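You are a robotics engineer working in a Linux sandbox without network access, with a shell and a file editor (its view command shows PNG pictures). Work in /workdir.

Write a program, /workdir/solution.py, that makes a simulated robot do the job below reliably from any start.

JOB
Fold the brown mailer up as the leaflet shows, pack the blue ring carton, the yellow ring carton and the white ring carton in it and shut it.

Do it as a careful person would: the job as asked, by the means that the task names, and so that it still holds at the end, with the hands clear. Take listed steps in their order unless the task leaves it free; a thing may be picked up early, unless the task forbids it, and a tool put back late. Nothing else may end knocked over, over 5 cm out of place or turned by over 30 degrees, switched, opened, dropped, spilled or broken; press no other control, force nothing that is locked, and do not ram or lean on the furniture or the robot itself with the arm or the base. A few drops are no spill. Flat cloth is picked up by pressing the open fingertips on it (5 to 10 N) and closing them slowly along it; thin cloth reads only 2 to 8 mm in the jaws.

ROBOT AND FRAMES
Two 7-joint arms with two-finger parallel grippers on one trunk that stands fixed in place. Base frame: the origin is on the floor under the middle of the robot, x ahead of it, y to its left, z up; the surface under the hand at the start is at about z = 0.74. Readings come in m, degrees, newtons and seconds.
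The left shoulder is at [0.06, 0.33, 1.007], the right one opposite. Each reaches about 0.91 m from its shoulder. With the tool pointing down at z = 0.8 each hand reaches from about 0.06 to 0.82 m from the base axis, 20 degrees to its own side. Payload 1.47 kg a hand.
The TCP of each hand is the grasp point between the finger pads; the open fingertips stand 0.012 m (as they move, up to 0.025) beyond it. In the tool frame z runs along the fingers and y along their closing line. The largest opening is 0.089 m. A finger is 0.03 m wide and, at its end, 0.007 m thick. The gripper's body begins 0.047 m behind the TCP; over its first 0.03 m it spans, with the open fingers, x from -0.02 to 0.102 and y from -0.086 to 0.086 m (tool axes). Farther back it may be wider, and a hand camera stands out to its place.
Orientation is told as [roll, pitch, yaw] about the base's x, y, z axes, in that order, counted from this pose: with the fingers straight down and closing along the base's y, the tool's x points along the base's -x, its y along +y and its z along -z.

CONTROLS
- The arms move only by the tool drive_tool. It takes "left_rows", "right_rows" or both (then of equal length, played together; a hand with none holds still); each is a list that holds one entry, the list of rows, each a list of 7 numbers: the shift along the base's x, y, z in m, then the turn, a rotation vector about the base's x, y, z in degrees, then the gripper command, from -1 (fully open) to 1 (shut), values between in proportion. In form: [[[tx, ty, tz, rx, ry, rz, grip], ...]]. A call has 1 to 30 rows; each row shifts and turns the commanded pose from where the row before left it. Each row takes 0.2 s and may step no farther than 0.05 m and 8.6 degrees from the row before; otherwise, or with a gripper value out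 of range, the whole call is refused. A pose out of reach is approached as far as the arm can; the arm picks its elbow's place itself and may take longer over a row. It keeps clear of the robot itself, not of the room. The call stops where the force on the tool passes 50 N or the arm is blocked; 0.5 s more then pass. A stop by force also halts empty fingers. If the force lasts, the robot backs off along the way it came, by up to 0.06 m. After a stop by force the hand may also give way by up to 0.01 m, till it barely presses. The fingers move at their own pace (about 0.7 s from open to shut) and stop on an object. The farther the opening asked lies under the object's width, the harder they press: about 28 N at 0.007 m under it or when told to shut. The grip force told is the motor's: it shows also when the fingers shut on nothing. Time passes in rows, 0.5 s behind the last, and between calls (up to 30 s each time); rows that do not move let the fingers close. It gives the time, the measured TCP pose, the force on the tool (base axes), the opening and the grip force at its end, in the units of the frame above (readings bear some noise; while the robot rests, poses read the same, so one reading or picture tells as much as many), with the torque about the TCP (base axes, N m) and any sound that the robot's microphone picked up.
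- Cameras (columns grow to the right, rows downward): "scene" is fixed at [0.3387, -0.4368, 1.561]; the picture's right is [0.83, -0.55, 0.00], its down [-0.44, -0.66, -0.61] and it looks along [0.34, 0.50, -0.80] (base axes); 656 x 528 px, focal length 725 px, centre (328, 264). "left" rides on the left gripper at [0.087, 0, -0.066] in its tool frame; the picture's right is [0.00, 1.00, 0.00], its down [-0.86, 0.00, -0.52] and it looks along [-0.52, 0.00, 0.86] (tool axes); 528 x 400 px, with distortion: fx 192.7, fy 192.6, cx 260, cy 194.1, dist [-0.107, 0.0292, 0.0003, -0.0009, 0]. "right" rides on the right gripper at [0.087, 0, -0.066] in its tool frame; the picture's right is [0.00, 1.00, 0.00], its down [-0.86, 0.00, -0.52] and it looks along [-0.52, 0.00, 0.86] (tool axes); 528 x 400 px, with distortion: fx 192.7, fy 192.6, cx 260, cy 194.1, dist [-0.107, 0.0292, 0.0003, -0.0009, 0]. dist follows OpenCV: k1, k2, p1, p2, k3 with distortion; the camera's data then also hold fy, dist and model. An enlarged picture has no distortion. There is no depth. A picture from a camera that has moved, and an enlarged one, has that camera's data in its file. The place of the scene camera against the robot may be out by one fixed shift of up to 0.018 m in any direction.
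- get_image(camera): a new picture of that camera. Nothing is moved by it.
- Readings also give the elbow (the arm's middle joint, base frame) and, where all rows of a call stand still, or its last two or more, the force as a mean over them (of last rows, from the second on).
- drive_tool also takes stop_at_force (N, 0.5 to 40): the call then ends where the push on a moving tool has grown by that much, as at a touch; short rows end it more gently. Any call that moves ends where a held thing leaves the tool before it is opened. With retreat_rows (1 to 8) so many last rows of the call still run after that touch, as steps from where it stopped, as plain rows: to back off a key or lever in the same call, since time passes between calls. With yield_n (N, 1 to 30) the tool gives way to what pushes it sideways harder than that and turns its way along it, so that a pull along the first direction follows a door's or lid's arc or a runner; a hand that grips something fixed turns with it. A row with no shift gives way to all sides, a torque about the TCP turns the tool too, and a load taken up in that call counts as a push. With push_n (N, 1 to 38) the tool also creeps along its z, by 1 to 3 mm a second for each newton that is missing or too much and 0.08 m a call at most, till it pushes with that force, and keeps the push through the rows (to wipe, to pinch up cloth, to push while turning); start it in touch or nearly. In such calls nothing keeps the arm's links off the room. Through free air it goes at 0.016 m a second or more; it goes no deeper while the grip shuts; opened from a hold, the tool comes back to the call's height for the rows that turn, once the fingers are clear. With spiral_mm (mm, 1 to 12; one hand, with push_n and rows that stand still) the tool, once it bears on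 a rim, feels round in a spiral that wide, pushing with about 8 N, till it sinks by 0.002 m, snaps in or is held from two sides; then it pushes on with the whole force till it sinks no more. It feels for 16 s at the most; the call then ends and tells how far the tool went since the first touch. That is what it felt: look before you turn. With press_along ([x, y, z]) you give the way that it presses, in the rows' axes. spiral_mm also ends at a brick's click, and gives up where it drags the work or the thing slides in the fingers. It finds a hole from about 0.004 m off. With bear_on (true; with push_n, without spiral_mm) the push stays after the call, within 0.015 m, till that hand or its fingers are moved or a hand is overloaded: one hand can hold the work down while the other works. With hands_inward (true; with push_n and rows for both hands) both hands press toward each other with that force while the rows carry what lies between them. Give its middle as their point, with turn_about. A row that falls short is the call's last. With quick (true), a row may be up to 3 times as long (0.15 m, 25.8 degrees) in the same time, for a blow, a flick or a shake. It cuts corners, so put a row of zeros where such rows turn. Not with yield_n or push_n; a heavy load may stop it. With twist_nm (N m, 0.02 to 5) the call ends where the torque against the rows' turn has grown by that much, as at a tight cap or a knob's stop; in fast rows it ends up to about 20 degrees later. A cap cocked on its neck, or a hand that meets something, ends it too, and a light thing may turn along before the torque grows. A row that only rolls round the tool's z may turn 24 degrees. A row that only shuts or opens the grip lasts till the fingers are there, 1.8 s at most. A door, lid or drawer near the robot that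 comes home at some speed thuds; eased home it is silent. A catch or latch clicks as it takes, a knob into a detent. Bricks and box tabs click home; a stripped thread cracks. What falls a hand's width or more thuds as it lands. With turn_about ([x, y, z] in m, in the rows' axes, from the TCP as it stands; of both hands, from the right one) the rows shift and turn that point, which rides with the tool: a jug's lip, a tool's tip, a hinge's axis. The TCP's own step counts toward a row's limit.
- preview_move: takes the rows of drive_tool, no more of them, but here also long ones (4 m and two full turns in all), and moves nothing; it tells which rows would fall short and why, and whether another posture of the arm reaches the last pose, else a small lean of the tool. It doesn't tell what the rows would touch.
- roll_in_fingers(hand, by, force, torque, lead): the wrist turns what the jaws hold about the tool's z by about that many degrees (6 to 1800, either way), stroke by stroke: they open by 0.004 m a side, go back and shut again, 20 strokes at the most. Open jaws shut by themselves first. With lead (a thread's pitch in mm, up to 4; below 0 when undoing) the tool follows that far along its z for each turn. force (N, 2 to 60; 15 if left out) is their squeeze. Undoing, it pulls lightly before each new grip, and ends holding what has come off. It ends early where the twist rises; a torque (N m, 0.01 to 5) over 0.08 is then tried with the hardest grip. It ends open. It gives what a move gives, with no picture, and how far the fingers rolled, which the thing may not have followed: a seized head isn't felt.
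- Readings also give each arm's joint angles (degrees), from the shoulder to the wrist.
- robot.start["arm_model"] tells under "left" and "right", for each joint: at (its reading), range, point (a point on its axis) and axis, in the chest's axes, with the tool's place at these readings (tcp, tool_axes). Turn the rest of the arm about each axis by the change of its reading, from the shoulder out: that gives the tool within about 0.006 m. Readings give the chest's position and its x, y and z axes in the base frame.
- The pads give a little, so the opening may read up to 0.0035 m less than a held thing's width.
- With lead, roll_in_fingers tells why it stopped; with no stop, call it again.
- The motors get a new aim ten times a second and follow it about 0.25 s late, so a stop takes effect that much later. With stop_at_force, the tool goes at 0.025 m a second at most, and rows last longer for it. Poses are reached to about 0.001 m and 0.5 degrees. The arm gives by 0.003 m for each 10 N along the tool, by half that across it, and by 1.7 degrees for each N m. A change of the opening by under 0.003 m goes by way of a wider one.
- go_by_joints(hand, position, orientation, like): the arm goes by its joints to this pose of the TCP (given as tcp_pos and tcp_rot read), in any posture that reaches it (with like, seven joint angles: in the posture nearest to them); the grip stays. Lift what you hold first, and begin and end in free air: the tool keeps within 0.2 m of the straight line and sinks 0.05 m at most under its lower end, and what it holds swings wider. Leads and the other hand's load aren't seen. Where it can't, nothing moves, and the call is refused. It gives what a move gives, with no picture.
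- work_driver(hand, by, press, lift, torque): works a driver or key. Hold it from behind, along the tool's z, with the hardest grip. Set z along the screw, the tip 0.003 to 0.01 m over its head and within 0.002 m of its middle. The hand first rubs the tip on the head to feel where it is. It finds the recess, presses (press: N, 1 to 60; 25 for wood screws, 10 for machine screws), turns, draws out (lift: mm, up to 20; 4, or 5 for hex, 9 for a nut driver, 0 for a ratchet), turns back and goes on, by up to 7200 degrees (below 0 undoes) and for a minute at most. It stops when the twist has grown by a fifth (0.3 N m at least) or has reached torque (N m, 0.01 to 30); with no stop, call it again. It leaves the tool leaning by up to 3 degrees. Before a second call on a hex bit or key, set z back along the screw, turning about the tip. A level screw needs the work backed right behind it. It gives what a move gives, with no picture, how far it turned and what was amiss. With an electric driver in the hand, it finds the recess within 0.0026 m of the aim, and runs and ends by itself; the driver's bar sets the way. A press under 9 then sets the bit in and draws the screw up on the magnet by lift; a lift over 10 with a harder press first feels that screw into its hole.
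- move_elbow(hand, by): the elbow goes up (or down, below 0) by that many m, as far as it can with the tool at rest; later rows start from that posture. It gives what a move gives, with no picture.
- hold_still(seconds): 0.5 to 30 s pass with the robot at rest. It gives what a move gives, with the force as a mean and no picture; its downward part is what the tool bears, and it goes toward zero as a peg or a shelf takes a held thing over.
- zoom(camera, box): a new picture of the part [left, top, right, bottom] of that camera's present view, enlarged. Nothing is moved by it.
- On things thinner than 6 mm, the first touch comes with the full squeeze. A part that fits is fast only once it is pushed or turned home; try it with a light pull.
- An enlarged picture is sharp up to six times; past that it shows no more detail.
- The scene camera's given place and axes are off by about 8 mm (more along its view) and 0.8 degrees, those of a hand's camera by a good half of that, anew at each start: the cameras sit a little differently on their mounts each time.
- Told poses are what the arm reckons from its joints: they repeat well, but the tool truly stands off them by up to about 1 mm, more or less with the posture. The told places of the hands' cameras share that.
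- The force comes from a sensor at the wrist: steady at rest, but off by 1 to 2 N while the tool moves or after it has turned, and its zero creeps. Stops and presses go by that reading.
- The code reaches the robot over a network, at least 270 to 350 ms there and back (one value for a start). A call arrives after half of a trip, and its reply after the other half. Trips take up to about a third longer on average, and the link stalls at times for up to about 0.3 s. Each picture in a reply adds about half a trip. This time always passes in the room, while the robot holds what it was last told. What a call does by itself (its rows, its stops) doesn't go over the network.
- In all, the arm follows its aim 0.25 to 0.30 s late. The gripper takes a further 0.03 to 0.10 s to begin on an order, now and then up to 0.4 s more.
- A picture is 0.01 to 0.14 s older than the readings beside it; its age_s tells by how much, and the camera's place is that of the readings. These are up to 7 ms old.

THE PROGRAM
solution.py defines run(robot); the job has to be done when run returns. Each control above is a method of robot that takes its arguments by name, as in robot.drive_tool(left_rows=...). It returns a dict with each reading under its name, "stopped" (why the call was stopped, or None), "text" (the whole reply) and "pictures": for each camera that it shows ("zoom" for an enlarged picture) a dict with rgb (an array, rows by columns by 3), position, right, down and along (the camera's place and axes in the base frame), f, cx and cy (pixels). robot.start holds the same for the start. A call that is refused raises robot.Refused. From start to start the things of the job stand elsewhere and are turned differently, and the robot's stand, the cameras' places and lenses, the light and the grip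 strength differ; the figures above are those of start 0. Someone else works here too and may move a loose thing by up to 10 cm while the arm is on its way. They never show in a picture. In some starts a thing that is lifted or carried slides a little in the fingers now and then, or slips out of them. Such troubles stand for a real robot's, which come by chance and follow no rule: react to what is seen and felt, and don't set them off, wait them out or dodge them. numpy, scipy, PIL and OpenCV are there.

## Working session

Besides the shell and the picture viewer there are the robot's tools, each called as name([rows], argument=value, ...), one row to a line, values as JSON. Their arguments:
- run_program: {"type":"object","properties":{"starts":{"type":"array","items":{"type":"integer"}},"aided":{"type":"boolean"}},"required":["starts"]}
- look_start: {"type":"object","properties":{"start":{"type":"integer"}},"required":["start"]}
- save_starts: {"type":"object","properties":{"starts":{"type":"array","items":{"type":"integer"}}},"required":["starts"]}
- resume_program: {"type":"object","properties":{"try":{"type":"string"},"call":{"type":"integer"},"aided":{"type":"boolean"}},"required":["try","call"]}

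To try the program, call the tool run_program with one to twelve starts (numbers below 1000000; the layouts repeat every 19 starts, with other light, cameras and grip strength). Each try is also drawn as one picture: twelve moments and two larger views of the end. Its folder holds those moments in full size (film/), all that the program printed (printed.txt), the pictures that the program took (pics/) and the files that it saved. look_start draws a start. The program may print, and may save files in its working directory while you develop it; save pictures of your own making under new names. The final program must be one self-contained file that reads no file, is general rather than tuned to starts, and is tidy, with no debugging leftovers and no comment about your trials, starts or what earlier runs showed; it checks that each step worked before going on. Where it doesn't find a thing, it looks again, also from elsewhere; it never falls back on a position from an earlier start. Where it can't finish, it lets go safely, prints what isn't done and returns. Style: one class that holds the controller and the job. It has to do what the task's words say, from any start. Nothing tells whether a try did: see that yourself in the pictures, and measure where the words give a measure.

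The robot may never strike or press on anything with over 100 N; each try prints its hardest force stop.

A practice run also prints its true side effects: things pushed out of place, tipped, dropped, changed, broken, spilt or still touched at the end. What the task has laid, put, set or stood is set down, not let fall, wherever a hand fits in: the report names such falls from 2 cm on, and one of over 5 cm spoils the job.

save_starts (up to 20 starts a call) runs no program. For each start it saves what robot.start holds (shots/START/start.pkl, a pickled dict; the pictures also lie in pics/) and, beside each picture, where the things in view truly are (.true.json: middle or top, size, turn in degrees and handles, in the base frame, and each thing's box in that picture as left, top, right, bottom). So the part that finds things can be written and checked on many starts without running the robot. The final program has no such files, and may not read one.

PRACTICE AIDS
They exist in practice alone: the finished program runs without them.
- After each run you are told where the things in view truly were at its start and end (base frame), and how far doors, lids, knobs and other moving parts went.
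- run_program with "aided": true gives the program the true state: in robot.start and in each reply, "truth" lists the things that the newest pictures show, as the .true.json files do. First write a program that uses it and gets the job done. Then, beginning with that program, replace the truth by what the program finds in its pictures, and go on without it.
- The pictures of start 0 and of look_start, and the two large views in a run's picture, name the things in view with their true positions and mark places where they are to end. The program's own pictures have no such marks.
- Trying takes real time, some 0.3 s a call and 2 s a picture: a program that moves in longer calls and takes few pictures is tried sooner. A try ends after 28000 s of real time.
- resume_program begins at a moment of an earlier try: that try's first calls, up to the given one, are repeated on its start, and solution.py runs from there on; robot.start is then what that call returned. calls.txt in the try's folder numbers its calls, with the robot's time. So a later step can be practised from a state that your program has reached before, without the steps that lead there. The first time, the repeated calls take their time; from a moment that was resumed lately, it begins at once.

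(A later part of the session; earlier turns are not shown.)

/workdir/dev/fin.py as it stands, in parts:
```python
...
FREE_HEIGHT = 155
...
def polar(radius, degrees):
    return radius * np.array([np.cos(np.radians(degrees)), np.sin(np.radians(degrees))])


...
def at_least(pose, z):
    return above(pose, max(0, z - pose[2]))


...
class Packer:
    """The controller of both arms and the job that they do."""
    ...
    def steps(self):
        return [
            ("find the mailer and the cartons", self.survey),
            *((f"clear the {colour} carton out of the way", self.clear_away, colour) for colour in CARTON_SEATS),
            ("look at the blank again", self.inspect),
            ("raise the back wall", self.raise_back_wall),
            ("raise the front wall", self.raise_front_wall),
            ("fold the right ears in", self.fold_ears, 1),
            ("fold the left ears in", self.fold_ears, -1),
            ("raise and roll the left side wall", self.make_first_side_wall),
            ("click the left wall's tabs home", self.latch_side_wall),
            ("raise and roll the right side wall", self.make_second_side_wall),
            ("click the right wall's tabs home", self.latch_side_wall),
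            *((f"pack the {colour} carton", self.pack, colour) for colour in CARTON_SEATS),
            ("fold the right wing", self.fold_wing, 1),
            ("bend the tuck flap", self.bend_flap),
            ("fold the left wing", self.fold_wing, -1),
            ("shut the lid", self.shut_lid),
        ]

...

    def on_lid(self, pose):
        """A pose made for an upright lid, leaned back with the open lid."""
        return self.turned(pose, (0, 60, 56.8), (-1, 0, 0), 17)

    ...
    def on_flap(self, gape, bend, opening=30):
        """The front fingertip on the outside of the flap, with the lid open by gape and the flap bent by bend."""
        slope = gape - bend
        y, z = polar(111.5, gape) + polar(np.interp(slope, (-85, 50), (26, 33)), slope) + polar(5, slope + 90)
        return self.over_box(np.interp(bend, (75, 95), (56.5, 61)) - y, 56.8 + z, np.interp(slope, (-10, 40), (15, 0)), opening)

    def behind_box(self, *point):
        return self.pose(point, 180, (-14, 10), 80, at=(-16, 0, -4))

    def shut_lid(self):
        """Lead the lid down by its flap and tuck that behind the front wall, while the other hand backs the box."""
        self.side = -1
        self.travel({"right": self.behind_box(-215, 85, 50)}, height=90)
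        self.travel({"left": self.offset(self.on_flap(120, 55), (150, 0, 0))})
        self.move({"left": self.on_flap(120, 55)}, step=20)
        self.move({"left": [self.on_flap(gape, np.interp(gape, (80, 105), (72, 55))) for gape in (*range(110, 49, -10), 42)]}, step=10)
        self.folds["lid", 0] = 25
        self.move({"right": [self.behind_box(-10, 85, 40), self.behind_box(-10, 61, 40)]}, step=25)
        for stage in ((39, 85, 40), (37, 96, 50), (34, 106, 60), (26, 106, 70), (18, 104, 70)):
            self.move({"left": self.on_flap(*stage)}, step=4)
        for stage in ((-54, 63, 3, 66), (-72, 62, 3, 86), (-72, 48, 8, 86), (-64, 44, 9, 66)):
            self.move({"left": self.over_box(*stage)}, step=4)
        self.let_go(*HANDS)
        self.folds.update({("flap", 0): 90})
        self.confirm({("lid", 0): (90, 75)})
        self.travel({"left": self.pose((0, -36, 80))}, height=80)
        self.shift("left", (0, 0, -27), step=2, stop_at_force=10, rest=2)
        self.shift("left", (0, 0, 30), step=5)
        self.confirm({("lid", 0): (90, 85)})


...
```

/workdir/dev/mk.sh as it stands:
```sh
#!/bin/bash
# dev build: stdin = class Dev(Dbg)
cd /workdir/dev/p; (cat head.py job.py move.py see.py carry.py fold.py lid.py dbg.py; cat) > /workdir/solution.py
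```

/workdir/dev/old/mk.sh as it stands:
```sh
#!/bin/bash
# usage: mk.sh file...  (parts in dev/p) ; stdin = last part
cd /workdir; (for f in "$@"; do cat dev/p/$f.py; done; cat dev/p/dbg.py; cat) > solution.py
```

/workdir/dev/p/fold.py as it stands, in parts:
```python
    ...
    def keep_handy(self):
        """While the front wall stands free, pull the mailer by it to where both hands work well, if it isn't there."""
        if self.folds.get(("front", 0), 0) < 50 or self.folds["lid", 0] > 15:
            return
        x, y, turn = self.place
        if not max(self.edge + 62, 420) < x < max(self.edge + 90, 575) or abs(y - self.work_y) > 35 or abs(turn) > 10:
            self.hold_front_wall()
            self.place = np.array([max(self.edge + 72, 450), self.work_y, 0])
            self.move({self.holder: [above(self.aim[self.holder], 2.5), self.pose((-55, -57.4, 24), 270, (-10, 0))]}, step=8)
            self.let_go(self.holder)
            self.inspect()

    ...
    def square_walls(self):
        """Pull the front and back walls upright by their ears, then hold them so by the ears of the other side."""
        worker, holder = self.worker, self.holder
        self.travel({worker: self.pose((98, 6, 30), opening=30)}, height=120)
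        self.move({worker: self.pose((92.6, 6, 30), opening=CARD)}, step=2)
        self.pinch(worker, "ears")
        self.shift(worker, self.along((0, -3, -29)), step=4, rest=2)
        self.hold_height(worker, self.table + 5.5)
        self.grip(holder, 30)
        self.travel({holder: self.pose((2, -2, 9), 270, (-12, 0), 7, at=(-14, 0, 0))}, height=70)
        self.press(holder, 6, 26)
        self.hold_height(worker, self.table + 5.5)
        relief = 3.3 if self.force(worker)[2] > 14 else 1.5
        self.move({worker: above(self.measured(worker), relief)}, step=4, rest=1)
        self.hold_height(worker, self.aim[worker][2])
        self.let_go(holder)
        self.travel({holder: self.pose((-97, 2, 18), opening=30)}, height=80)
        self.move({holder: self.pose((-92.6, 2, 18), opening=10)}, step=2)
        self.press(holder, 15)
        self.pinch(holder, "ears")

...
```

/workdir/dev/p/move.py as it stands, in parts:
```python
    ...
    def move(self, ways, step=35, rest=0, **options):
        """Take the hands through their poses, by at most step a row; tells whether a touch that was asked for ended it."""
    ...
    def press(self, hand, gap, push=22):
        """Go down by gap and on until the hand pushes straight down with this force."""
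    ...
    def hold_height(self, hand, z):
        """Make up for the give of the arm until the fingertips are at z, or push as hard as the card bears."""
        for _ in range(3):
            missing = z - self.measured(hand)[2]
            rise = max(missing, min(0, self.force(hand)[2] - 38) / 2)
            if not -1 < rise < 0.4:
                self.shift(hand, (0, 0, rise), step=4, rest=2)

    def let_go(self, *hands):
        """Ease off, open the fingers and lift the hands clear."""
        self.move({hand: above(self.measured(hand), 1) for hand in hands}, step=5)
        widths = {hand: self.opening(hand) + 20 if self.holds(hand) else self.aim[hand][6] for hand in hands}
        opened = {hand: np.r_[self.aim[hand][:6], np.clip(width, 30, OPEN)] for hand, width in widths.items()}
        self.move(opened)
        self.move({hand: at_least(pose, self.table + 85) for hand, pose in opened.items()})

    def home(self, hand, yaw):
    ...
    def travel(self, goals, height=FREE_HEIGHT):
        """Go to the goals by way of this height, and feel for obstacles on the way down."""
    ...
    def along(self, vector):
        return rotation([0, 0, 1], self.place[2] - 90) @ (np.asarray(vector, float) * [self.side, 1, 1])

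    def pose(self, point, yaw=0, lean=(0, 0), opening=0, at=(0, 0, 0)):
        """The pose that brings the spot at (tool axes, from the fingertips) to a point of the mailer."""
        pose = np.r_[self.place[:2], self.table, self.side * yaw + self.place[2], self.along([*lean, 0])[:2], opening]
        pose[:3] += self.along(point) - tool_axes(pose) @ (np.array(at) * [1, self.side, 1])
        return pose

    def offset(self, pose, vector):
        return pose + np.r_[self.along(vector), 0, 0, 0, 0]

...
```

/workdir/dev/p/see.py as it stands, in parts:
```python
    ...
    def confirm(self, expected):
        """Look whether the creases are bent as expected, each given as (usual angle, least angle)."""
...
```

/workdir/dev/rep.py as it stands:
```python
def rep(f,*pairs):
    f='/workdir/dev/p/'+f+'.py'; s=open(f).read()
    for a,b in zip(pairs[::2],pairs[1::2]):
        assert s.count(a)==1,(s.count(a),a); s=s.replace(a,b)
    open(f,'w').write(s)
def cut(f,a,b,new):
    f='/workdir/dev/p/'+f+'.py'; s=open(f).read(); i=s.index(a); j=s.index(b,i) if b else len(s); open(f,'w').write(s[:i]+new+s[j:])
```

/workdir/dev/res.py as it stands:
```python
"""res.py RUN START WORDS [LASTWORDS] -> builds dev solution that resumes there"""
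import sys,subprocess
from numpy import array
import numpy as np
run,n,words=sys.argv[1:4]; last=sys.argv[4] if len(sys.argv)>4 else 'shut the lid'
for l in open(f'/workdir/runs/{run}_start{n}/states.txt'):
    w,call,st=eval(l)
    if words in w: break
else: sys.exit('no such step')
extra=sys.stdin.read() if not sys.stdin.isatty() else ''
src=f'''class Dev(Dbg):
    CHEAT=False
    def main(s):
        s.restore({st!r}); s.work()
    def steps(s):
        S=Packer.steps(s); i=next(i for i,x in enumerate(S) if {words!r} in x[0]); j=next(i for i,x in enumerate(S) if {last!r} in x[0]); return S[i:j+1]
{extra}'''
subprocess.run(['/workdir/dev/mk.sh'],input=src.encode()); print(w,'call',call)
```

```bash
cd /workdir/dev && python - <<'EOF'
from rep import *
rep('lid','((39, 85, 40), (37, 96, 50), (34, 106, 60), (26, 106, 70), (18, 104, 70))','((39, 85, 40), (37, 97, 50), (34, 109, 60), (27, 114, 70), (19, 114, 70))',
 '(-54, 63, 3, 66)','(-50, 63, 3, 66)','behind_box(-10, 61, 40)','behind_box(-10, 60, 40)')
rep('move','''        self.move({hand: at_least(pose, self.table + 85) for hand, pose in opened.items()})
''','''        height = FREE_HEIGHT if self.lid_lowered() else 85
        self.move({hand: at_least(pose, self.table + height) for hand, pose in opened.items()})
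''')
rep('fold','''self.folds.get(("front", 0), 0) < 50 or self.folds["lid", 0] > 15:''','''self.folds.get(("front", 0), 0) < 50 or self.lid_lowered():''')
rep('lid','''    def on_lid(self, pose):''','''    def lid_lowered(self):
        return self.folds.get(("lid", 0), 0) > 15

    def on_lid(self, pose):''')
EOF
for d in ../runs/042_start* ../runs/043_start*; do awk '/== shut the lid/{f=1} f{print}' $d/log.txt | grep -E 'shut_lid\+1[02] ' | head -6 | sed -n '3,6p' | grep -oE '(lid|tuck)=[0-9]+|f\([^)]*\)' | tr '\n' ' '; echo; done; python res.py 043 89 "shut the lid" </dev/null
```

```text
f(-1 -6 4) lid=52 tuck=104 f(-2 -5 4) lid=60 f(-2 -5 3) lid=68 f(-3 -3 9) lid=70 tuck=103 
f(-1 -3 3) lid=52 tuck=104 f(-2 -2 2) lid=60 tuck=102 f(-1 -2 1) lid=68 tuck=101 f(-2 -1 7) lid=72 
f(-1 -3 2) lid=51 tuck=101 f(-1 -3 2) lid=59 f(-1 -2 1) lid=67 f(-2 -1 7) lid=71 
f(1 -3 4) lid=50 tuck=105 f(0 -3 4) lid=58 f(1 -3 3) lid=66 tuck=103 f(-2 -2 9) lid=71 
f(1 -4 3) lid=50 tuck=103 f(0 -4 2) lid=58 f(0 -3 1) lid=67 f(0 -2 6) lid=72 tuck=100 
f(0 -6 3) lid=52 tuck=100 f(0 -6 3) lid=60 f(1 -6 3) lid=64 f(2 -3 8) lid=72 tuck=102 
f(-1 -4 3) lid=52 tuck=105 f(-1 -3 2) lid=60 f(-1 -3 2) lid=68 tuck=104 f(-2 -1 9) lid=70 tuck=106 
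f(-1 -4 1) lid=53 tuck=100 f(-1 -5 0) lid=60 f(1 -4 3) lid=64 f(-1 -2 4) lid=73 tuck=102 
f(0 -4 3) lid=52 tuck=101 f(1 -4 3) lid=60 tuck=100 f(0 -4 2) lid=68 f(0 -4 8) lid=71 tuck=99 
f(-1 -4 3) lid=51 tuck=102 f(0 -4 2) lid=59 f(0 -3 2) lid=67 f(-1 -1 8) lid=69 tuck=105 
f(-1 -6 3) lid=51 tuck=101 f(0 -5 3) lid=59 f(1 -5 4) lid=64 tuck=100 f(-1 -4 8) lid=70 tuck=102 
f(0 -4 2) lid=52 tuck=102 f(1 -4 2) lid=60 f(0 -4 1) lid=68 f(-1 -3 7) lid=71 
f(0 -4 4) lid=51 tuck=102 f(-1 -4 4) lid=59 f(1 -5 5) lid=64 tuck=102 f(1 -2 9) lid=70 

f(-1 -3 3) lid=52 tuck=99 f(0 -3 3) lid=59 f(-1 -2 2) lid=68 f(-2 -1 7) lid=73 
f(-1 -4 3) lid=52 tuck=101 f(-2 -4 2) lid=60 f(0 -3 4) lid=64 f(0 -1 8) lid=70 tuck=103 
f(0 -5 4) lid=52 tuck=98 f(-1 -5 4) lid=60 f(-1 -6 6) lid=64 tuck=96 f(0 -3 15) tuck=100 
f(0 -5 3) lid=52 tuck=100 f(0 -5 3) lid=60 f(1 -4 4) lid=64 f(1 -1 7) lid=71 
f(-2 -4 3) lid=52 tuck=102 f(-1 -4 3) lid=61 f(-1 -3 2) lid=69 f(-1 -2 8) tuck=105 
f(0 -4 3) lid=52 tuck=101 f(0 -4 3) lid=59 f(1 -3 3) lid=64 f(0 -1 7) lid=71 tuck=102 

f(-2 -3 3) lid=51 tuck=102 f(-2 -3 3) lid=59 tuck=101 f(-2 -3 2) lid=64 f(-2 -1 8) lid=71 
shut the lid call 382
```

resume_program(try="043_start89", call=382, aided=true)

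```text
start 89: the program ran to its end; ended at 891 s after 34 calls; force stops 0; side effects: none; picture: runs/046_start89/film.png
truly, at the start (base frame, m): brown mailer middle [0.584, -0.022, 0.741], turned -114.0 degrees; blue ring carton middle [0.662, 0.249, 0.754], turned -76.0 degrees; brown mailer inside top [0.588, -0.024, 0.743], turned -114.0 degrees; yellow ring carton middle [0.819, 0.181, 0.754], turned 9.0 degrees; white ring carton middle [0.574, -0.379, 0.754], turned 57.0 degrees; brown mailer right inner wall middle [0.508, -0.191, 0.741], turned to 0.0 degrees (shut 90.0, open 0.0); brown mailer left front ear middle [0.556, 0.119, 0.741], turned to -0.0 degrees (shut 90.0, open 0.0); brown mailer right wall top middle [0.521, -0.163, 0.741], turned to 0.0 degrees (shut 90.0, open 0.0); brown mailer right front ear middle [0.459, -0.095, 0.741], turned to -0.0 degrees (shut 90.0, open 0.0); brown mailer right outer wall middle [0.533, -0.135, 0.741], turned to -0.0 degrees (shut 90.0, open 0.0); brown mailer front wall middle [0.507, 0.012, 0.741], turned to 0.0 degrees (shut 90.0, open 0.0); brown mailer left outer wall middle [0.635, 0.09, 0.741], turned to -0.0 degrees (shut 90.0, open 0.0); brown mailer right back ear middle [0.612, -0.164, 0.741], turned to 0.0 degrees (shut 90.0, open 0.0); brown mailer left wall top middle [0.647, 0.118, 0.741], turned to 0.0 degrees (shut 90.0, open 0.0); brown mailer left inner wall middle [0.66, 0.146, 0.741], turned to 0.0 degrees (shut 90.0, open 0.0); steel flask middle [0.665, 0.405, 0.807], turned -90.0 degrees
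truly, at the end (base frame, m): brown mailer right wall top middle [0.538, -0.095, 0.797], turned to 88.8 degrees (shut 90.0, open 0.0); brown mailer left wall top middle [0.551, 0.09, 0.797], turned to 87.6 degrees (shut 90.0, open 0.0); brown mailer right outer wall middle [0.538, -0.098, 0.769], turned to 89.5 degrees (shut 90.0, open 0.0); brown mailer right lid wing middle [0.539, -0.087, 0.774], turned to 88.9 degrees (shut 90.0, open 0.0); brown mailer right inner wall middle [0.539, -0.091, 0.77], turned to 90.5 degrees (shut 90.0, open 0.0); brown mailer left outer wall middle [0.552, 0.093, 0.769], turned to 89.5 degrees (shut 90.0, open 0.0); brown mailer left lid wing middle [0.551, 0.082, 0.774], turned to 88.9 degrees (shut 90.0, open 0.0); brown mailer left inner wall middle [0.551, 0.086, 0.77], turned to 91.6 degrees (shut 90.0, open 0.0); brown mailer lid middle [0.545, -0.002, 0.794], turned to 90.9 degrees (shut 90.0, open 0.0); brown mailer front wall middle [0.487, 0.002, 0.769], turned to 89.0 degrees (shut 90.0, open 0.0); brown mailer tuck flap middle [0.49, 0.001, 0.768], turned to 88.7 degrees (shut 90.0, open 0.0); brown mailer back wall middle [0.602, -0.006, 0.769], turned to 91.4 degrees (shut 90.0, open 0.0); steel flask middle [0.665, 0.405, 0.807], turned -90.0 degrees; sprue base middle [0.665, 0.59, 0.793], turned -90.0 degrees
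truly, parts that move: brown mailer right inner wall turns from 90 (shut) to 0 (open) degrees: 0 at the start, 0 to 107.5 on the way, 90.5 at the end; brown mailer left front ear turns from 90 (shut) to 0 (open) degrees: -0 at the start, -3.5 to 164.6 on the way, 89.5 at the end; brown mailer right wall top turns from 90 (shut) to 0 (open) degrees: 0 at the start, 0 to 96.1 on the way, 88.8 at the end; brown mailer right front ear turns from 90 (shut) to 0 (open) degrees: -0 at the start, -3.5 to 162.6 on the way, 89.5 at the end; brown mailer right outer wall turns from 90 (shut) to 0 (open) degrees: -0 at the start, -0 to 90.4 on the way, 89.5 at the end; brown mailer front wall turns from 90 (shut) to 0 (open) degrees: 0 at the start, -2.9 to 136.6 on the way, 89 at the end; brown mailer left outer wall turns from 90 (shut) to 0 (open) degrees: -0 at the start, -0 to 90.4 on the way, 89.5 at the end; brown mailer right back ear turns from 90 (shut) to 0 (open) degrees: 0 at the start, -24.6 to 155.1 on the way, 89.5 at the end
The mailer is packed and shut.
```

```bash
cd /workdir/dev && cat ../runs/046_start89/log.txt | cut -c1-150 | tail -n +8
```

```text
9 shut_lid+6 t847 L(-10 -38 128)f(1 -2 3)w30.4 F=88 lid=46 tuck=68 Rw=87 
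10 shut_lid+8 t850 R(8 75 34)f(0 0 0)w79.5 B=91 
11 shut_lid+10 t852 L(-10 -30 118)f(0 -4 4)w40.8 M(0 1 1)1/0 tuck=86 
12 shut_lid+10 t853 L(-10 -21 112)f(0 -5 4)w50.9 M(0 4 1)-0/0 lid=49 tuck=94 b(570 44 757 -3 0) y(567 -51 757 -3 0) w(532 -2 757 177 0) 
13 shut_lid+10 t855 L(-10 -13 105)f(0 -6 4)w60.8 lid=52 tuck=104 
14 shut_lid+10 t856 L(-10 -10 92)f(-1 -6 4)w70.7 M(0 4 1)-1/0 lid=59 tuck=107 
15 shut_lid+10 t858 L(-10 -12 77)f(-1 -6 3)w70.7 lid=67 
16 shut_lid+12 t860 L(-10 -11 72)f(-2 -4 10)w69.1 tuck=110 
17 shut_lid+12 t862 L(-11 -21 70)f(-1 2 7)w87.7 M(0 3 1)-1/0 lid=69 tuck=100 
18 shut_lid+12 t863 L(-10 -25 58)f(-1 -1 4)w86.7 M(0 2 1)-1/0 F=87 lid=83 tuck=95 Lw=89 Rw=89 
19 shut_lid+12 t864 L(-10 -26 55)f(-1 -2 8)w68.0 M(1 0 1)-0/0 F=89 lid=88 tuck=92 b(566 44 757 -3 0) y(564 -52 757 -3 0) w(528 -3 757 177 0) 
20 shut_lid+13:let_go t865 L(-9 -27 56)f(1 -3 2)w66.4 R(9 75 35)f(0 0 0)w79.5 
21 shut_lid+13:let_go t866 L(-10 -27 56)f(0 -3 1)w65.9 R(9 75 34)f(0 0 0)w79.5 
23 shut_lid+13:let_go t869 L(-11 -29 150)f(0 -2 1)w65.6 R(8 75 153)f(0 0 0)w79.5 M(0 0 1)-1/0  <in row 3 (left hand): the held thing left the tool; th
23 shut_lid+13:let_go t869 L(-11 -29 150)f(0 -2 1)w65.6 R(8 75 153)f(0 0 0)w79.5 
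24 confirm+3:inspect t872 L(-201 -42 150)f(0 -2 2)w65.6 
26 confirm+3:inspect t876 L(-200 -39 155)f(0 0 0)w65.6 R(202 -22 151)f(0 0 -1)w79.5 
  fit (546.0 -3.4 -4.4) q1.00 err(1.0 -1.4 -0.4)
  fold ('lid', 0) 90 true 87.9
29 shut_lid+16:travel t881 L(0 -37 80)f(-1 0 -1) M(-1 -1 1)0/0 
30 shut_lid+17:shift t885 L(0 -36 55)f(0 0 2) lid=91 tuck=89 
31 shut_lid+18:shift t888 L(1 -37 83)f(0 0 0) 
32 confirm+3:inspect t890 L(-200 -46 155)f(1 1 1) R(201 -14 155)f(0 0 -1)w79.5 
  fit (546.0 -3.4 -4.3) q1.00 err(1.0 -1.4 -0.3)
  fold ('lid', 0) 95 true 90.9
34 END t890 L(-200 -46 155)f(1 1 1) R(201 -14 155)f(0 0 -1)w79.5 
FOLDS {'F': 89, 'B': 91, 'lid': 91, 'tuck': 89, 'Lfe': 90, 'Lbe': 90, 'Lo': 90, 'Lt': 88, 'Li': 92, 'Lw': 89, 'Rfe': 90, 'Rbe': 90, 'Ro': 90, 'Rt': 89
```

```bash
cd /workdir/dev && python - <<'EOF'
from rep import *
rep('lid','(27, 114, 70), (19, 114, 70))','(27, 114, 70), (16, 113, 70))','(-50, 63, 3, 66)','(-52, 62, 3, 66)')
EOF
python res.py 043 89 "shut the lid" <<'EOF'
    def shut_lid(self):
        if not hasattr(self,'once'):
            self.once=1
            self.side = -1
            self.travel({"left": self.offset(self.on_flap(120, 55), (150, 0, 0))})
            self.move({"left": self.on_flap(120, 55)}, step=20)
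            self.move({"left": [self.on_flap(gape, np.interp(gape, (80, 105), (72, 55))) for gape in (*range(110, 49, -10), 42)]}, step=10)
            self.folds["lid", 0] = 25
            self.move({"left": [self.on_flap(30,65),self.on_flap(15,60),self.on_flap(5,60)]}, step=5)
            raise RuntimeError("test")
        Packer.shut_lid(self)
EOF
```

```text
shut the lid call 382
```

resume_program(try="043_start89", call=382, aided=true)

```text
start 89: the program ran to its end; ended at 1043 s after 127 calls; force stops 0; side effects: none; picture: runs/047_start89/film.png
truly, at the start (base frame, m): brown mailer middle [0.584, -0.022, 0.741], turned -114.0 degrees; blue ring carton middle [0.662, 0.249, 0.754], turned -76.0 degrees; brown mailer inside top [0.588, -0.024, 0.743], turned -114.0 degrees; yellow ring carton middle [0.819, 0.181, 0.754], turned 9.0 degrees; white ring carton middle [0.574, -0.379, 0.754], turned 57.0 degrees; brown mailer right inner wall middle [0.508, -0.191, 0.741], turned to 0.0 degrees (shut 90.0, open 0.0); brown mailer left front ear middle [0.556, 0.119, 0.741], turned to -0.0 degrees (shut 90.0, open 0.0); brown mailer right wall top middle [0.521, -0.163, 0.741], turned to 0.0 degrees (shut 90.0, open 0.0); brown mailer right front ear middle [0.459, -0.095, 0.741], turned to -0.0 degrees (shut 90.0, open 0.0); brown mailer right outer wall middle [0.533, -0.135, 0.741], turned to -0.0 degrees (shut 90.0, open 0.0); brown mailer front wall middle [0.507, 0.012, 0.741], turned to 0.0 degrees (shut 90.0, open 0.0); brown mailer left outer wall middle [0.635, 0.09, 0.741], turned to -0.0 degrees (shut 90.0, open 0.0); brown mailer right back ear middle [0.612, -0.164, 0.741], turned to 0.0 degrees (shut 90.0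, open 0.0); brown mailer left wall top middle [0.647, 0.118, 0.741], turned to 0.0 degrees (shut 90.0, open 0.0); brown mailer left inner wall middle [0.66, 0.146, 0.741], turned to 0.0 degrees (shut 90.0, open 0.0); steel flask middle [0.665, 0.405, 0.807], turned -90.0 degrees
truly, at the end (base frame, m): brown mailer middle [0.563, -0.009, 0.741], turned -105.0 degrees; blue ring carton middle [0.594, 0.033, 0.757], turned -107.0 degrees; brown mailer inside top [0.567, -0.01, 0.743], turned -105.0 degrees; white ring carton middle [0.546, -0.006, 0.757], turned 75.0 degrees; brown mailer lid middle [0.573, -0.011, 0.829], turned to 53.3 degrees (shut 90.0, open 0.0); brown mailer left lid wing middle [0.583, 0.074, 0.813], turned to 87.8 degrees (shut 90.0, open 0.0); brown mailer right lid wing middle [0.539, -0.09, 0.813], turned to 87.8 degrees (shut 90.0, open 0.0); brown mailer left wall top middle [0.587, 0.081, 0.797], turned to 87.7 degrees (shut 90.0, open 0.0); brown mailer right wall top middle [0.539, -0.098, 0.797], turned to 88.8 degrees (shut 90.0, open 0.0); brown mailer back wall middle [0.618, -0.023, 0.769], turned to 91.4 degrees (shut 90.0, open 0.0); brown mailer tuck flap middle [0.507, 0.007, 0.854], turned to 51.6 degrees (shut 90.0, open 0.0); brown mailer right outer wall middle [0.538, -0.101, 0.769], turned to 89.5 degrees (shut 90.0, open 0.0); brown mailer right inner wall middle [0.54, -0.094, 0.77], turned to 90.5 degrees (shut 90.0, open 0.0); brown mailer left outer wall middle [0.588, 0.084, 0.769], turned to 89.5 degrees (shut 90.0, open 0.0); brown mailer front wall middle [0.508, 0.006, 0.769], turned to 91.4 degrees (shut 90.0, open 0.0); leaflet middle [0.998, 0.033, 0.873], turned -94.0 degrees
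truly, parts that move: brown mailer right inner wall turns from 90 (shut) to 0 (open) degrees: 0 at the start, 0 to 90.5 on the way, 90.5 at the end; brown mailer left front ear turns from 90 (shut) to 0 (open) degrees: -0 at the start, -0 to 89.5 on the way, 89.5 at the end; brown mailer right wall top turns from 90 (shut) to 0 (open) degrees: 0 at the start, 0 to 88.8 on the way, 88.8 at the end; brown mailer right front ear turns from 90 (shut) to 0 (open) degrees: -0 at the start, -0 to 89.5 on the way, 89.5 at the end; brown mailer right outer wall turns from 90 (shut) to 0 (open) degrees: -0 at the start, -0 to 89.5 on the way, 89.5 at the end; brown mailer front wall turns from 90 (shut) to 0 (open) degrees: 0 at the start, 0 to 91.4 on the way, 91.4 at the end; brown mailer left outer wall turns from 90 (shut) to 0 (open) degrees: -0 at the start, -0 to 89.5 on the way, 89.5 at the end; brown mailer right back ear turns from 90 (shut) to 0 (open) degrees: 0 at the start, 0 to 89.5 on the way, 89.5 at the end
Could not shut the lid: test
Could not shut the lid: the lid stands at only 55 degrees
Could not shut the lid: the lid stands at only 55 degrees
Could not shut the lid: the lid stands at only 55 degrees
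Could not shut the lid: left hand out of reach, approached as far as the arm can
Not done: shut the lid
```

```bash
cd /workdir/dev && cat ../runs/047_start89/log.txt | cut -c1-130 | tail -n +5 | head -48
```

```text
5 shut_lid+6 t835 L(-10 -37 128)f(0 -1 3)w30.1 F=88 B=91 lid=46 tuck=69 Rw=87 
6 shut_lid+8 t840 L(-10 -56 60)f(-1 -5 14)w31.7 lid=86 tuck=36 Lw=89 Rw=89 
TROUBLE test
9 <lambda>+0:let_go t842 L(-10 -57 61)f(-1 -2 3)w30.1 R(201 -22 158)f(0 0 0)w30.1 tuck=39  <in row 2 (left hand): the held thing l
9 <lambda>+0:let_go t842 L(-10 -57 61)f(-1 -2 3)w30.1 R(201 -22 158)f(0 0 0)w30.1 
10 <lambda>+0:let_go t844 L(-10 -57 61)f(-1 -3 4)w30.1 R(201 -22 157)f(0 0 0)w30.1 
11 <lambda>+0:let_go t845 L(-10 -57 154)f(1 -1 1)w30.1 R(201 -22 157)f(1 0 0)w30.1 lid=51 tuck=43 Lw=88 Rw=88 
12 inspect+2:travel t847 L(-200 -39 155)f(0 -1 2)w30.1 
14 inspect+2:travel t851 L(-200 -39 155)f(0 0 0)w30.1 R(202 -21 155)f(0 0 0)w30.1 
  fit (545.4 -1.8 -2.6) q0.87 err(0.4 -0.8 -0.6)
17 shut_lid+3:travel t853 R(201 -21 155)f(0 0 0)w30.1 
19 shut_lid+3:travel t860 R(213 100 90)f(1 1 -1)w79.5 
20 shut_lid+3:travel t863 R(213 100 44)f(0 0 1)w79.5 
21 shut_lid+4:travel t864 L(-200 -39 155)f(0 -1 0)w30.1 
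23 shut_lid+4:travel t869 L(-160 121 187)f(0 -2 2)w30.1 
24 shut_lid+5 t872 L(-10 122 187)f(0 -2 2)w30.1 
25 shut_lid+6 t877 L(-9 -36 127)f(0 -2 1)w30.1 lid=54 
26 shut_lid+8 t881 R(9 75 33)f(0 0 0)w79.5 
27 shut_lid+10 t882 L(-10 -29 117)f(1 -3 2)w40.3 M(0 3 1)-0/0 lid=59 tuck=51 b(570 44 757 -3 0) w(532 -2 757 177 0) 
28 shut_lid+10 t884 L(-10 -21 111)f(-1 -7 4)w51.2 M(0 6 1)-1/0 lid=62 tuck=62 b(574 44 757 -4 0) y(568 -51 757 -4 0) w(535 -2 757 
29 shut_lid+10 t885 L(-10 -15 104)f(-1 -10 5)w62.7 M(0 7 1)-2/0 lid=66 tuck=72 
30 shut_lid+10 t887 L(-10 -13 92)f(-1 -11 4)w72.3 M(1 8 1)-2/0 lid=72 tuck=73 b(577 43 757 -5 0) y(571 -52 757 -5 0) 
31 shut_lid+10 t889 L(-9 -15 74)f(-2 -12 7)w72.8 R(11 79 34)f(0 8 -1)w79.5 M(1 9 1)-2/0 lid=82 tuck=67 w(538 -3 757 175 0) 
32 shut_lid+12 t891 L(-10 -17 64)f(-1 -8 4)w68.0 M(1 8 1)-2/0 F=89 lid=83 tuck=64 
33 shut_lid+12 t892 L(-10 -25 66)f(0 -1 2)w86.4 M(0 3 1)-1/0 lid=78 tuck=54 b(572 44 757 -4 0) y(567 -51 757 -4 0) w(533 -2 757 17
34 shut_lid+12 t894 L(-10 -25 57)f(-1 -2 5)w86.7 M(-1 3 1)-1/0 lid=84 tuck=52 Lw=89 Rw=89 
35 shut_lid+12 t895 L(-9 -26 57)f(-2 -3 12)w69.1 M(0 4 1)-1/0 F=91 tuck=66 
36 shut_lid+13:let_go t897 L(-10 -27 59)f(0 -4 3)w66.9 R(9 75 34)f(0 1 0)w79.5 
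37 shut_lid+13:let_go t898 L(-9 -27 59)f(0 -4 3)w66.9 R(9 75 34)f(0 1 0)w79.5 
39 shut_lid+13:let_go t900 L(-10 -27 151)f(0 -2 1)w65.3 R(10 73 148)f(0 1 0)w79.5 M(2 6 1)-5/0 lid=52 tuck=52 Lw=88 Rw=88 b(577 40
39 shut_lid+13:let_go t900 L(-10 -27 151)f(0 -2 1)w65.3 R(10 73 148)f(0 1 0)w79.5 
40 confirm+3:inspect t902 L(-201 -40 152)f(0 -2 2)w65.3 
42 confirm+3:inspect t908 L(-200 -39 155)f(-1 0 0)w65.3 R(203 -23 148)f(0 0 1)w79.5 
  fit (551.8 -4.9 -8.3) q0.87 err(0.8 -0.9 -0.3)
  fold ('lid', 0) 55 true 52.0
TROUBLE the lid stands at only 55 degrees
46 <lambda>+0:let_go t910 L(-197 -66 156)f(0 -1 0)w65.3 R(201 -9 149)f(0 0 0)w79.5 M(-1 -1 1)0/0 
47 <lambda>+0:let_go t911 L(-197 -66 156)f(0 -1 0)w65.3 R(201 -9 149)f(0 0 0)w79.5 
48 <lambda>+0:let_go t912 L(-197 -66 156)f(0 -1 0)w65.3 R(201 -10 154)f(0 0 0)w79.5 
49 inspect+2:travel t914 L(-199 -59 155)f(0 -1 0)w65.3 R(201 -1 154)f(0 0 0)w79.5 
  fit (551.8 -5.0 -8.4) q1.00 err(0.8 -1.0 -0.4)
52 shut_lid+3:travel t916 R(212 101 92)f(-1 1 2)w79.5 
53 shut_lid+3:travel t919 R(214 100 43)f(0 0 0)w79.5 
54 shut_lid+4:travel t920 L(-199 -60 155)f(0 -1 0)w65.3 
56 shut_lid+4:travel t925 L(-160 121 187)f(0 -2 1)w30.4 
57 shut_lid+5 t928 L(-11 122 186)f(0 -2 1)w30.4 
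58 shut_lid+6 t933 L(-10 -36 127)f(0 -2 1)w30.4 
59 shut_lid+8 t936 R(9 75 33)f(0 0 0)w79.5 
```

```bash
cd /workdir/dev && python - <<'EOF'
from rep import *
rep('lid','''    def shut_lid(self):
        """Lead the lid down by its flap and tuck that behind the front wall, while the other hand backs the box."""
        self.side = -1
''','''    def under_flap(self, angle, x=62):
        y, z = polar(128, angle)
        return self.pose((x, 58 - y, 37 + z), -90, (55, 0))

    def reopen_lid(self):
        """Hold the box down by a corner and swing the lid up again by its flap."""
        self.travel({"right": self.pose((-93, -48, 64), 0, (-45, 0), at=(0, 7, 0)), "left": self.under_flap(18, 150)})
        self.press("right", 6, 12)
        self.move({"left": [self.under_flap(angle) for angle in range(18, 129, 10)]}, step=12)
        self.move({"left": [self.under_flap(angle) for angle in (110, 90, 70)] + [self.under_flap(70, 180)]}, step=20)
        self.let_go("right")
        self.confirm({("lid", 0): (-10, -30), ("flap", 0): (55, 30)})
        self.keep_handy()

    def tuck_flap(self):
        """Lead the lid down by its flap and tuck that behind the front wall, while the other hand backs the box."""
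        self.side = -1
        if self.lid_lowered():
            self.confirm({("lid", 0): (55, -30)})
            if self.folds["lid", 0] >= 75:
                return
            self.reopen_lid()
''','''        self.confirm({("lid", 0): (90, 75)})
''','''        self.confirm({("lid", 0): (90, 75)})

    def shut_lid(self):
''')
rep('job','''            ("shut the lid", self.shut_lid),''','''            ("tuck the flap in", self.tuck_flap),
            ("press the lid shut", self.shut_lid),''')
EOF
sed -i "s/last=sys.argv\[4\] if len(sys.argv)>4 else 'shut the lid'/last=sys.argv[4] if len(sys.argv)>4 else 'press the lid'/; s/^extra=/words={'shut the lid':'tuck the flap in'}.get(words,words)\nextra=/" res.py
cat > x_reopen.txt <<'EOF'
    def tuck_flap(self):
        if not hasattr(self,'once'):
            self.once=1
            self.side = -1
            self.travel({"left": self.offset(self.on_flap(120, 55), (150, 0, 0))})
            self.move({"left": self.on_flap(120, 55)}, step=20)
            self.move({"left": [self.on_flap(gape, np.interp(gape, (80, 105), (72, 55))) for gape in (*range(110, 49, -10), 42)]}, step=10)
            self.folds["lid", 0] = 25
            self.move({"left": [self.on_flap(30,65),self.on_flap(15,60),self.on_flap(5,60)]}, step=5)
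            raise RuntimeError("test")
        Packer.tuck_flap(self)
EOF
python res.py 043 89 "shut the lid" < x_reopen.txt
```

```text
shut the lid call 382
```

resume_program(try="043_start89", call=382, aided=true)

```text
start 89: the program ran to its end; ended at 961 s after 68 calls; force stops 0; side effects: none; picture: runs/048_start89/film.png
truly, at the start (base frame, m): brown mailer middle [0.584, -0.022, 0.741], turned -114.0 degrees; blue ring carton middle [0.662, 0.249, 0.754], turned -76.0 degrees; brown mailer inside top [0.588, -0.024, 0.743], turned -114.0 degrees; yellow ring carton middle [0.819, 0.181, 0.754], turned 9.0 degrees; white ring carton middle [0.574, -0.379, 0.754], turned 57.0 degrees; brown mailer right inner wall middle [0.508, -0.191, 0.741], turned to 0.0 degrees (shut 90.0, open 0.0); brown mailer left front ear middle [0.556, 0.119, 0.741], turned to -0.0 degrees (shut 90.0, open 0.0); brown mailer right wall top middle [0.521, -0.163, 0.741], turned to 0.0 degrees (shut 90.0, open 0.0); brown mailer right front ear middle [0.459, -0.095, 0.741], turned to -0.0 degrees (shut 90.0, open 0.0); brown mailer right outer wall middle [0.533, -0.135, 0.741], turned to -0.0 degrees (shut 90.0, open 0.0); brown mailer front wall middle [0.507, 0.012, 0.741], turned to 0.0 degrees (shut 90.0, open 0.0); brown mailer left outer wall middle [0.635, 0.09, 0.741], turned to -0.0 degrees (shut 90.0, open 0.0); brown mailer right back ear middle [0.612, -0.164, 0.741], turned to 0.0 degrees (shut 90.0, open 0.0); brown mailer left wall top middle [0.647, 0.118, 0.741], turned to 0.0 degrees (shut 90.0, open 0.0); brown mailer left inner wall middle [0.66, 0.146, 0.741], turned to 0.0 degrees (shut 90.0, open 0.0); steel flask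 middle [0.665, 0.405, 0.807], turned -90.0 degrees
truly, at the end (base frame, m): brown mailer right wall top middle [0.537, -0.094, 0.797], turned to 88.7 degrees (shut 90.0, open 0.0); brown mailer left wall top middle [0.553, 0.091, 0.797], turned to 87.3 degrees (shut 90.0, open 0.0); brown mailer right outer wall middle [0.536, -0.097, 0.769], turned to 89.5 degrees (shut 90.0, open 0.0); brown mailer right lid wing middle [0.538, -0.086, 0.774], turned to 88.9 degrees (shut 90.0, open 0.0); brown mailer right inner wall middle [0.537, -0.09, 0.77], turned to 90.6 degrees (shut 90.0, open 0.0); brown mailer left outer wall middle [0.554, 0.094, 0.769], turned to 89.5 degrees (shut 90.0, open 0.0); brown mailer left lid wing middle [0.553, 0.083, 0.774], turned to 88.9 degrees (shut 90.0, open 0.0); brown mailer left inner wall middle [0.553, 0.087, 0.77], turned to 91.9 degrees (shut 90.0, open 0.0); brown mailer lid middle [0.546, -0.001, 0.794], turned to 91.6 degrees (shut 90.0, open 0.0); brown mailer front wall middle [0.487, 0.004, 0.769], turned to 89.6 degrees (shut 90.0, open 0.0); brown mailer tuck flap middle [0.491, 0.004, 0.768], turned to 87.9 degrees (shut 90.0, open 0.0); brown mailer back wall middle [0.602, -0.006, 0.769], turned to 90.8 degrees (shut 90.0, open 0.0); steel flask middle [0.665, 0.405, 0.807], turned -90.0 degrees; sprue base middle [0.665, 0.59, 0.793], turned -90.0 degrees
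truly, parts that move: brown mailer right inner wall turns from 90 (shut) to 0 (open) degrees: 0 at the start, 0 to 90.6 on the way, 90.6 at the end; brown mailer left front ear turns from 90 (shut) to 0 (open) degrees: -0 at the start, -0 to 89.5 on the way, 89.5 at the end; brown mailer right wall top turns from 90 (shut) to 0 (open) degrees: 0 at the start, 0 to 88.8 on the way, 88.7 at the end; brown mailer right front ear turns from 90 (shut) to 0 (open) degrees: -0 at the start, -0 to 89.5 on the way, 89.5 at the end; brown mailer right outer wall turns from 90 (shut) to 0 (open) degrees: -0 at the start, -0 to 89.6 on the way, 89.5 at the end; brown mailer front wall turns from 90 (shut) to 0 (open) degrees: 0 at the start, 0 to 90.1 on the way, 89.6 at the end; brown mailer left outer wall turns from 90 (shut) to 0 (open) degrees: -0 at the start, -0 to 89.5 on the way, 89.5 at the end; brown mailer right back ear turns from 90 (shut) to 0 (open) degrees: 0 at the start, 0 to 89.5 on the way, 89.5 at the end
Could not tuck the flap in: test
The mailer is packed and shut.
```

```bash
cd /workdir/dev && cat ../runs/048_start89/log.txt | cut -c1-130 | tail -n +15 | head -42
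```

```text
  fit (545.2 -2.0 -2.7) q1.00 err(0.2 -1.0 -0.7)
  fold ('lid', 0) 55 true 50.1
19 reopen_lid+2:travel t854 L(-200 -40 155)f(0 0 0)w30.1 
21 reopen_lid+2:travel t862 L(-151 -64 155)f(-1 -3 1) R(88 -48 154)f(0 0 0) 
22 reopen_lid+2:travel t866 L(-150 -63 76)f(0 0 0) R(88 -48 69)f(0 0 0) Rw=90 
23 reopen_lid+3:press t868 R(88 -48 62)f(-1 2 8) Rw=88 
24 reopen_lid+3:press t869 R(88 -48 61)f(1 -1 11) 
25 reopen_lid+4 t876 L(-62 136 137)f(0 -2 0) R(88 -47 61)f(0 0 10) M(0 1 1)-0/0 B=84 lid=-43 tuck=37 Rw=87 
26 reopen_lid+5 t880 L(-180 14 157)f(0 0 0) R(88 -47 61)f(1 0 11) lid=-6 tuck=39 Lw=86 
27 reopen_lid+6:let_go t881 R(88 -48 62)f(0 0 2) 
28 reopen_lid+6:let_go t883 R(89 -47 62)f(0 0 0)w30.1 
29 reopen_lid+6:let_go t884 R(88 -48 155)f(0 1 0)w30.1 
30 confirm+3:inspect t887 L(-200 -39 155)f(1 1 1) 
32 confirm+3:inspect t892 L(-200 -39 155)f(0 2 -1) R(201 -20 154)f(0 0 -1)w30.1 
  fit (546.7 -2.5 -3.1) q0.90 err(0.7 -0.5 -0.1)
  fold ('lid', 0) -15 true -6.0
  fold ('flap', 0) 55 true 39.3
35 tuck_flap+8:travel t894 R(201 -19 155)f(0 0 0)w30.1 M(0 -1 1)0/0 
37 tuck_flap+8:travel t900 R(213 100 91)f(0 2 0)w80.0 
38 tuck_flap+8:travel t903 R(214 100 42)f(0 0 0)w80.0 
39 tuck_flap+9:travel t904 L(-201 -42 155)f(1 2 -1) 
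41 tuck_flap+9:travel t909 L(-160 121 187)f(0 2 1)w30.1 
42 tuck_flap+10 t911 L(-10 121 187)f(0 1 0)w30.1 
43 tuck_flap+11 t917 L(-10 -37 127)f(1 1 2)w30.1 lid=55 tuck=59 Lw=88 Rw=88 
44 tuck_flap+13 t920 R(9 75 34)f(0 2 1)w80.0 
45 tuck_flap+15 t921 L(-10 -29 118)f(0 -1 2)w40.8 M(0 -2 1)0/0 lid=54 tuck=80 
46 tuck_flap+15 t923 L(-10 -20 112)f(1 -2 3)w50.4 M(0 -1 1)0/0 lid=55 tuck=93 
47 tuck_flap+15 t924 L(-10 -12 105)f(1 -3 3)w60.5 lid=58 tuck=102 
48 tuck_flap+15 t926 L(-10 -10 93)f(1 -3 3)w70.7 lid=65 tuck=106 
49 tuck_flap+15 t928 L(-10 -12 72)f(1 -2 3)w70.4 lid=76 tuck=108 
50 tuck_flap+17 t930 L(-10 -12 71)f(0 0 9)w69.1 lid=75 tuck=107 
51 tuck_flap+17 t931 L(-10 -22 70)f(1 2 6)w86.7 M(0 -2 1)0/0 lid=78 tuck=93 
52 tuck_flap+17 t932 L(-10 -23 60)f(-1 2 6)w87.2 lid=85 tuck=90 Lw=88 Rw=88 
53 tuck_flap+17 t934 L(-10 -26 56)f(1 1 7)w68.5 M(0 -1 1)0/0 F=90 B=90 lid=88 tuck=91 
54 tuck_flap+18:let_go t935 L(-10 -26 56)f(1 -1 1)w66.4 R(10 74 33)f(0 0 0)w80.0 M(-1 0 1)-1/0 b(570 44 757 -3 0) 
55 tuck_flap+18:let_go t936 L(-10 -25 56)f(1 -1 0)w66.4 R(10 74 33)f(0 1 0)w80.0 M(-1 1 1)-1/0 
57 tuck_flap+18:let_go t939 L(-9 -28 152)f(1 1 0)w65.6 R(9 74 155)f(0 0 1)w80.0 M(-1 -2 1)-2/0 w(531 -1 757 175 0)  <in row 3 (lef
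57 tuck_flap+18:let_go t939 L(-9 -28 152)f(1 1 0)w65.6 R(9 74 155)f(0 0 1)w80.0 
58 confirm+3:inspect t941 L(-200 -44 152)f(1 1 1)w65.6 
60 confirm+3:inspect t947 L(-201 -41 155)f(0 2 -1)w65.6 R(201 -20 154)f(0 0 0)w80.0 
  fit (546.1 -2.2 -5.5) q1.00 err(1.1 -1.2 -0.5)
  fold ('lid', 0) 90 true 87.4
```

```bash
cd /workdir/dev && grep -E 'square_walls' ../runs/043_start90/log.txt | cut -c1-190 | sed -n '3,5p;8,14p'; for d in ../runs/042_start* ../runs/043_start*; do echo -n "${d##*_} "; grep -E 'square_walls\+(6|7)' $d/log.txt | head -4 | grep -oE 'L\([^)]*\)f\([^)]*\)(w[0-9.]+)?| [FB]=[0-9]+' | tr '\n' ' '; echo; done
```

```text
194 square_walls+4 t444 L(-92 6 31)f(-1 0 0)w3.1 M(0 2 1)-0/0 Lfe=90 Lbe=90 Lo=36 
195 square_walls+5:pinch t446 L(-92 6 31)f(0 0 0)w3.1 M(0 2 2)-0/0 
196 square_walls+6:shift t448 L(-90 7 25)f(-2 -1 1)w3.1 M(2 2 2)-0/0 F=92 B=73 Lfe=91 Lbe=91  <in row 8 (left hand): the force on the tool passed its limit at 50 N (the readings>
217 square_walls+4 t490 L(-92 6 30)f(0 0 0)w4.1 M(1 2 1)-0/0 Lfe=88 Lbe=88 Lo=37 
218 square_walls+5:pinch t492 L(-91 6 30)f(0 0 0)w3.1 M(1 2 2)-0/0 Lfe=90 Lbe=90 
219 square_walls+6:shift t494 L(-89 7 20)f(-4 -7 31)w3.1 M(2 2 1)-1/0 F=92 B=82 Lfe=91 Lbe=91 
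223 square_walls+8:grip t503 L(-88 7 10)f(-3 -8 35)w3.1 R(54 -57 22)f(0 0 0)w29.9 
224 square_walls+9:travel t505 L(-88 8 10)f(-4 -9 35)w3.1 R(12 -1 70)f(0 0 0)w8.2 M(3 3 1)-1/0 
225 square_walls+9:travel t508 L(-88 8 10)f(-4 -8 35)w3.1 R(12 -1 7)f(0 1 1)w8.2 
226 square_walls+10:press t511 L(-88 8 10)f(-3 -7 34)w3.1 R(11 0 5)f(3 -4 26)w7.5 
start76 L(-92 4 6)f(0 -4 12)w3.7  B=92 L(-90 5 12)f(-3 -6 26)w3.1  F=92  B=90 
start77 L(-91 5 11)f(-4 -6 23)w3.2  F=92  B=86 
start78 L(-90 5 13)f(-3 -5 24)w3.2  F=92  B=86 
start79 L(-90 7 14)f(-3 -5 24)w3.2  F=92  B=84 
start80 L(-90 5 13)f(0 -5 22)w3.2  F=92  B=85 
start81 L(-92 3 6)f(0 -3 11)w3.2  B=92 
start82 L(-90 7 17)f(-1 -7 30)w3.2  F=92  B=79 
start83 L(-91 6 16)f(-4 -5 29)w3.1  F=92  B=82 
start84 L(-90 5 16)f(-2 -8 24)w3.1  F=92  B=82 
start85 L(-89 6 16)f(-3 -5 30)w3.1  F=92  B=82 
start86 L(-90 7 18)f(-2 -6 31)w3.1  F=92  B=81 
start87 L(-92 3 6)f(1 -3 9)w3.1  B=92 
start101 L(-90 5 13)f(-3 -9 26)w3.2  F=92  B=82 
start103 
start104 L(-89 7 13)f(1 -2 19)w3.2  F=92  B=84 
start88 L(-89 7 18)f(-3 -6 30)w3.2  F=92  B=79 
start89 L(-91 6 12)f(-1 -2 18)w3.2  F=92  B=83 
start90 L(-90 7 25)f(-2 -1 1)w3.1  F=92  B=73 L(-89 7 20)f(-4 -7 31)w3.1  F=92  B=82 
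start91 L(-92 4 5)f(-2 -2 8)w3.3  B=90 
start92 L(-91 6 13)f(-4 -7 30)w3.2  F=92  B=83 
start93 L(-89 8 17)f(-2 -5 29)w3.6  F=92  B=81 
start94 L(-91 5 14)f(-3 -6 24)w3.1  F=92  B=84 
```

```bash
cd /workdir/dev && python - <<'EOF'
from rep import *
rep('fold','self.along((0, -3, -29))','self.along((0, -3, -21))')
rep('move','''        for _ in range(3):
            missing =''','''        for _ in range(5):
            missing =''')
EOF
awk '/== clear the blue/{f=1} f{print; n++} n>44{exit}' ../runs/043_start93/log.txt | grep -v '^  fit' | cut -c1-150 | head -8; grep -n TROUBLE ../runs/043_start93/log.txt; python res.py 043 90 "roll the left side wall" "left wall's tabs" </dev/null
```

```text
== clear the blue carton out of the way 12
13 approach+4:travel t32 L(-255 -21 155)f(0 0 0) M(-1 1 2)0/0 
15 approach+4:travel t37 L(-282 49 155)f(0 1 0) 
16 approach+4:travel t40 L(-282 48 102)f(0 0 0) 
  carton blue (552 239 -55) (38, 60, 28) 0.78 err(0.7 0.3 0.0)
18 pick+2:travel t42 L(-282 49 76)f(-1 0 0)w63.9 
19 pick+2:travel t46 L(-282 49 12)f(0 0 0)w63.9 
20 pick+3:grip t47 L(-282 48 13)f(0 0 0)w38.1 b(550 239 757 125 0) 
46:TROUBLE stopped in row 18 (right hand): the held thing left the tool; the commanded pose is now the measured one
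260:TROUBLE stopped in row 8 (left hand): the held thing left the tool; the commanded pose is now the measured one
277:TROUBLE something is in the way of the hand
294:TROUBLE something is in the way of the hand
307:TROUBLE something is in the way of the hand
320:TROUBLE something is in the way of the hand
raise and roll the left side wall call 178
```

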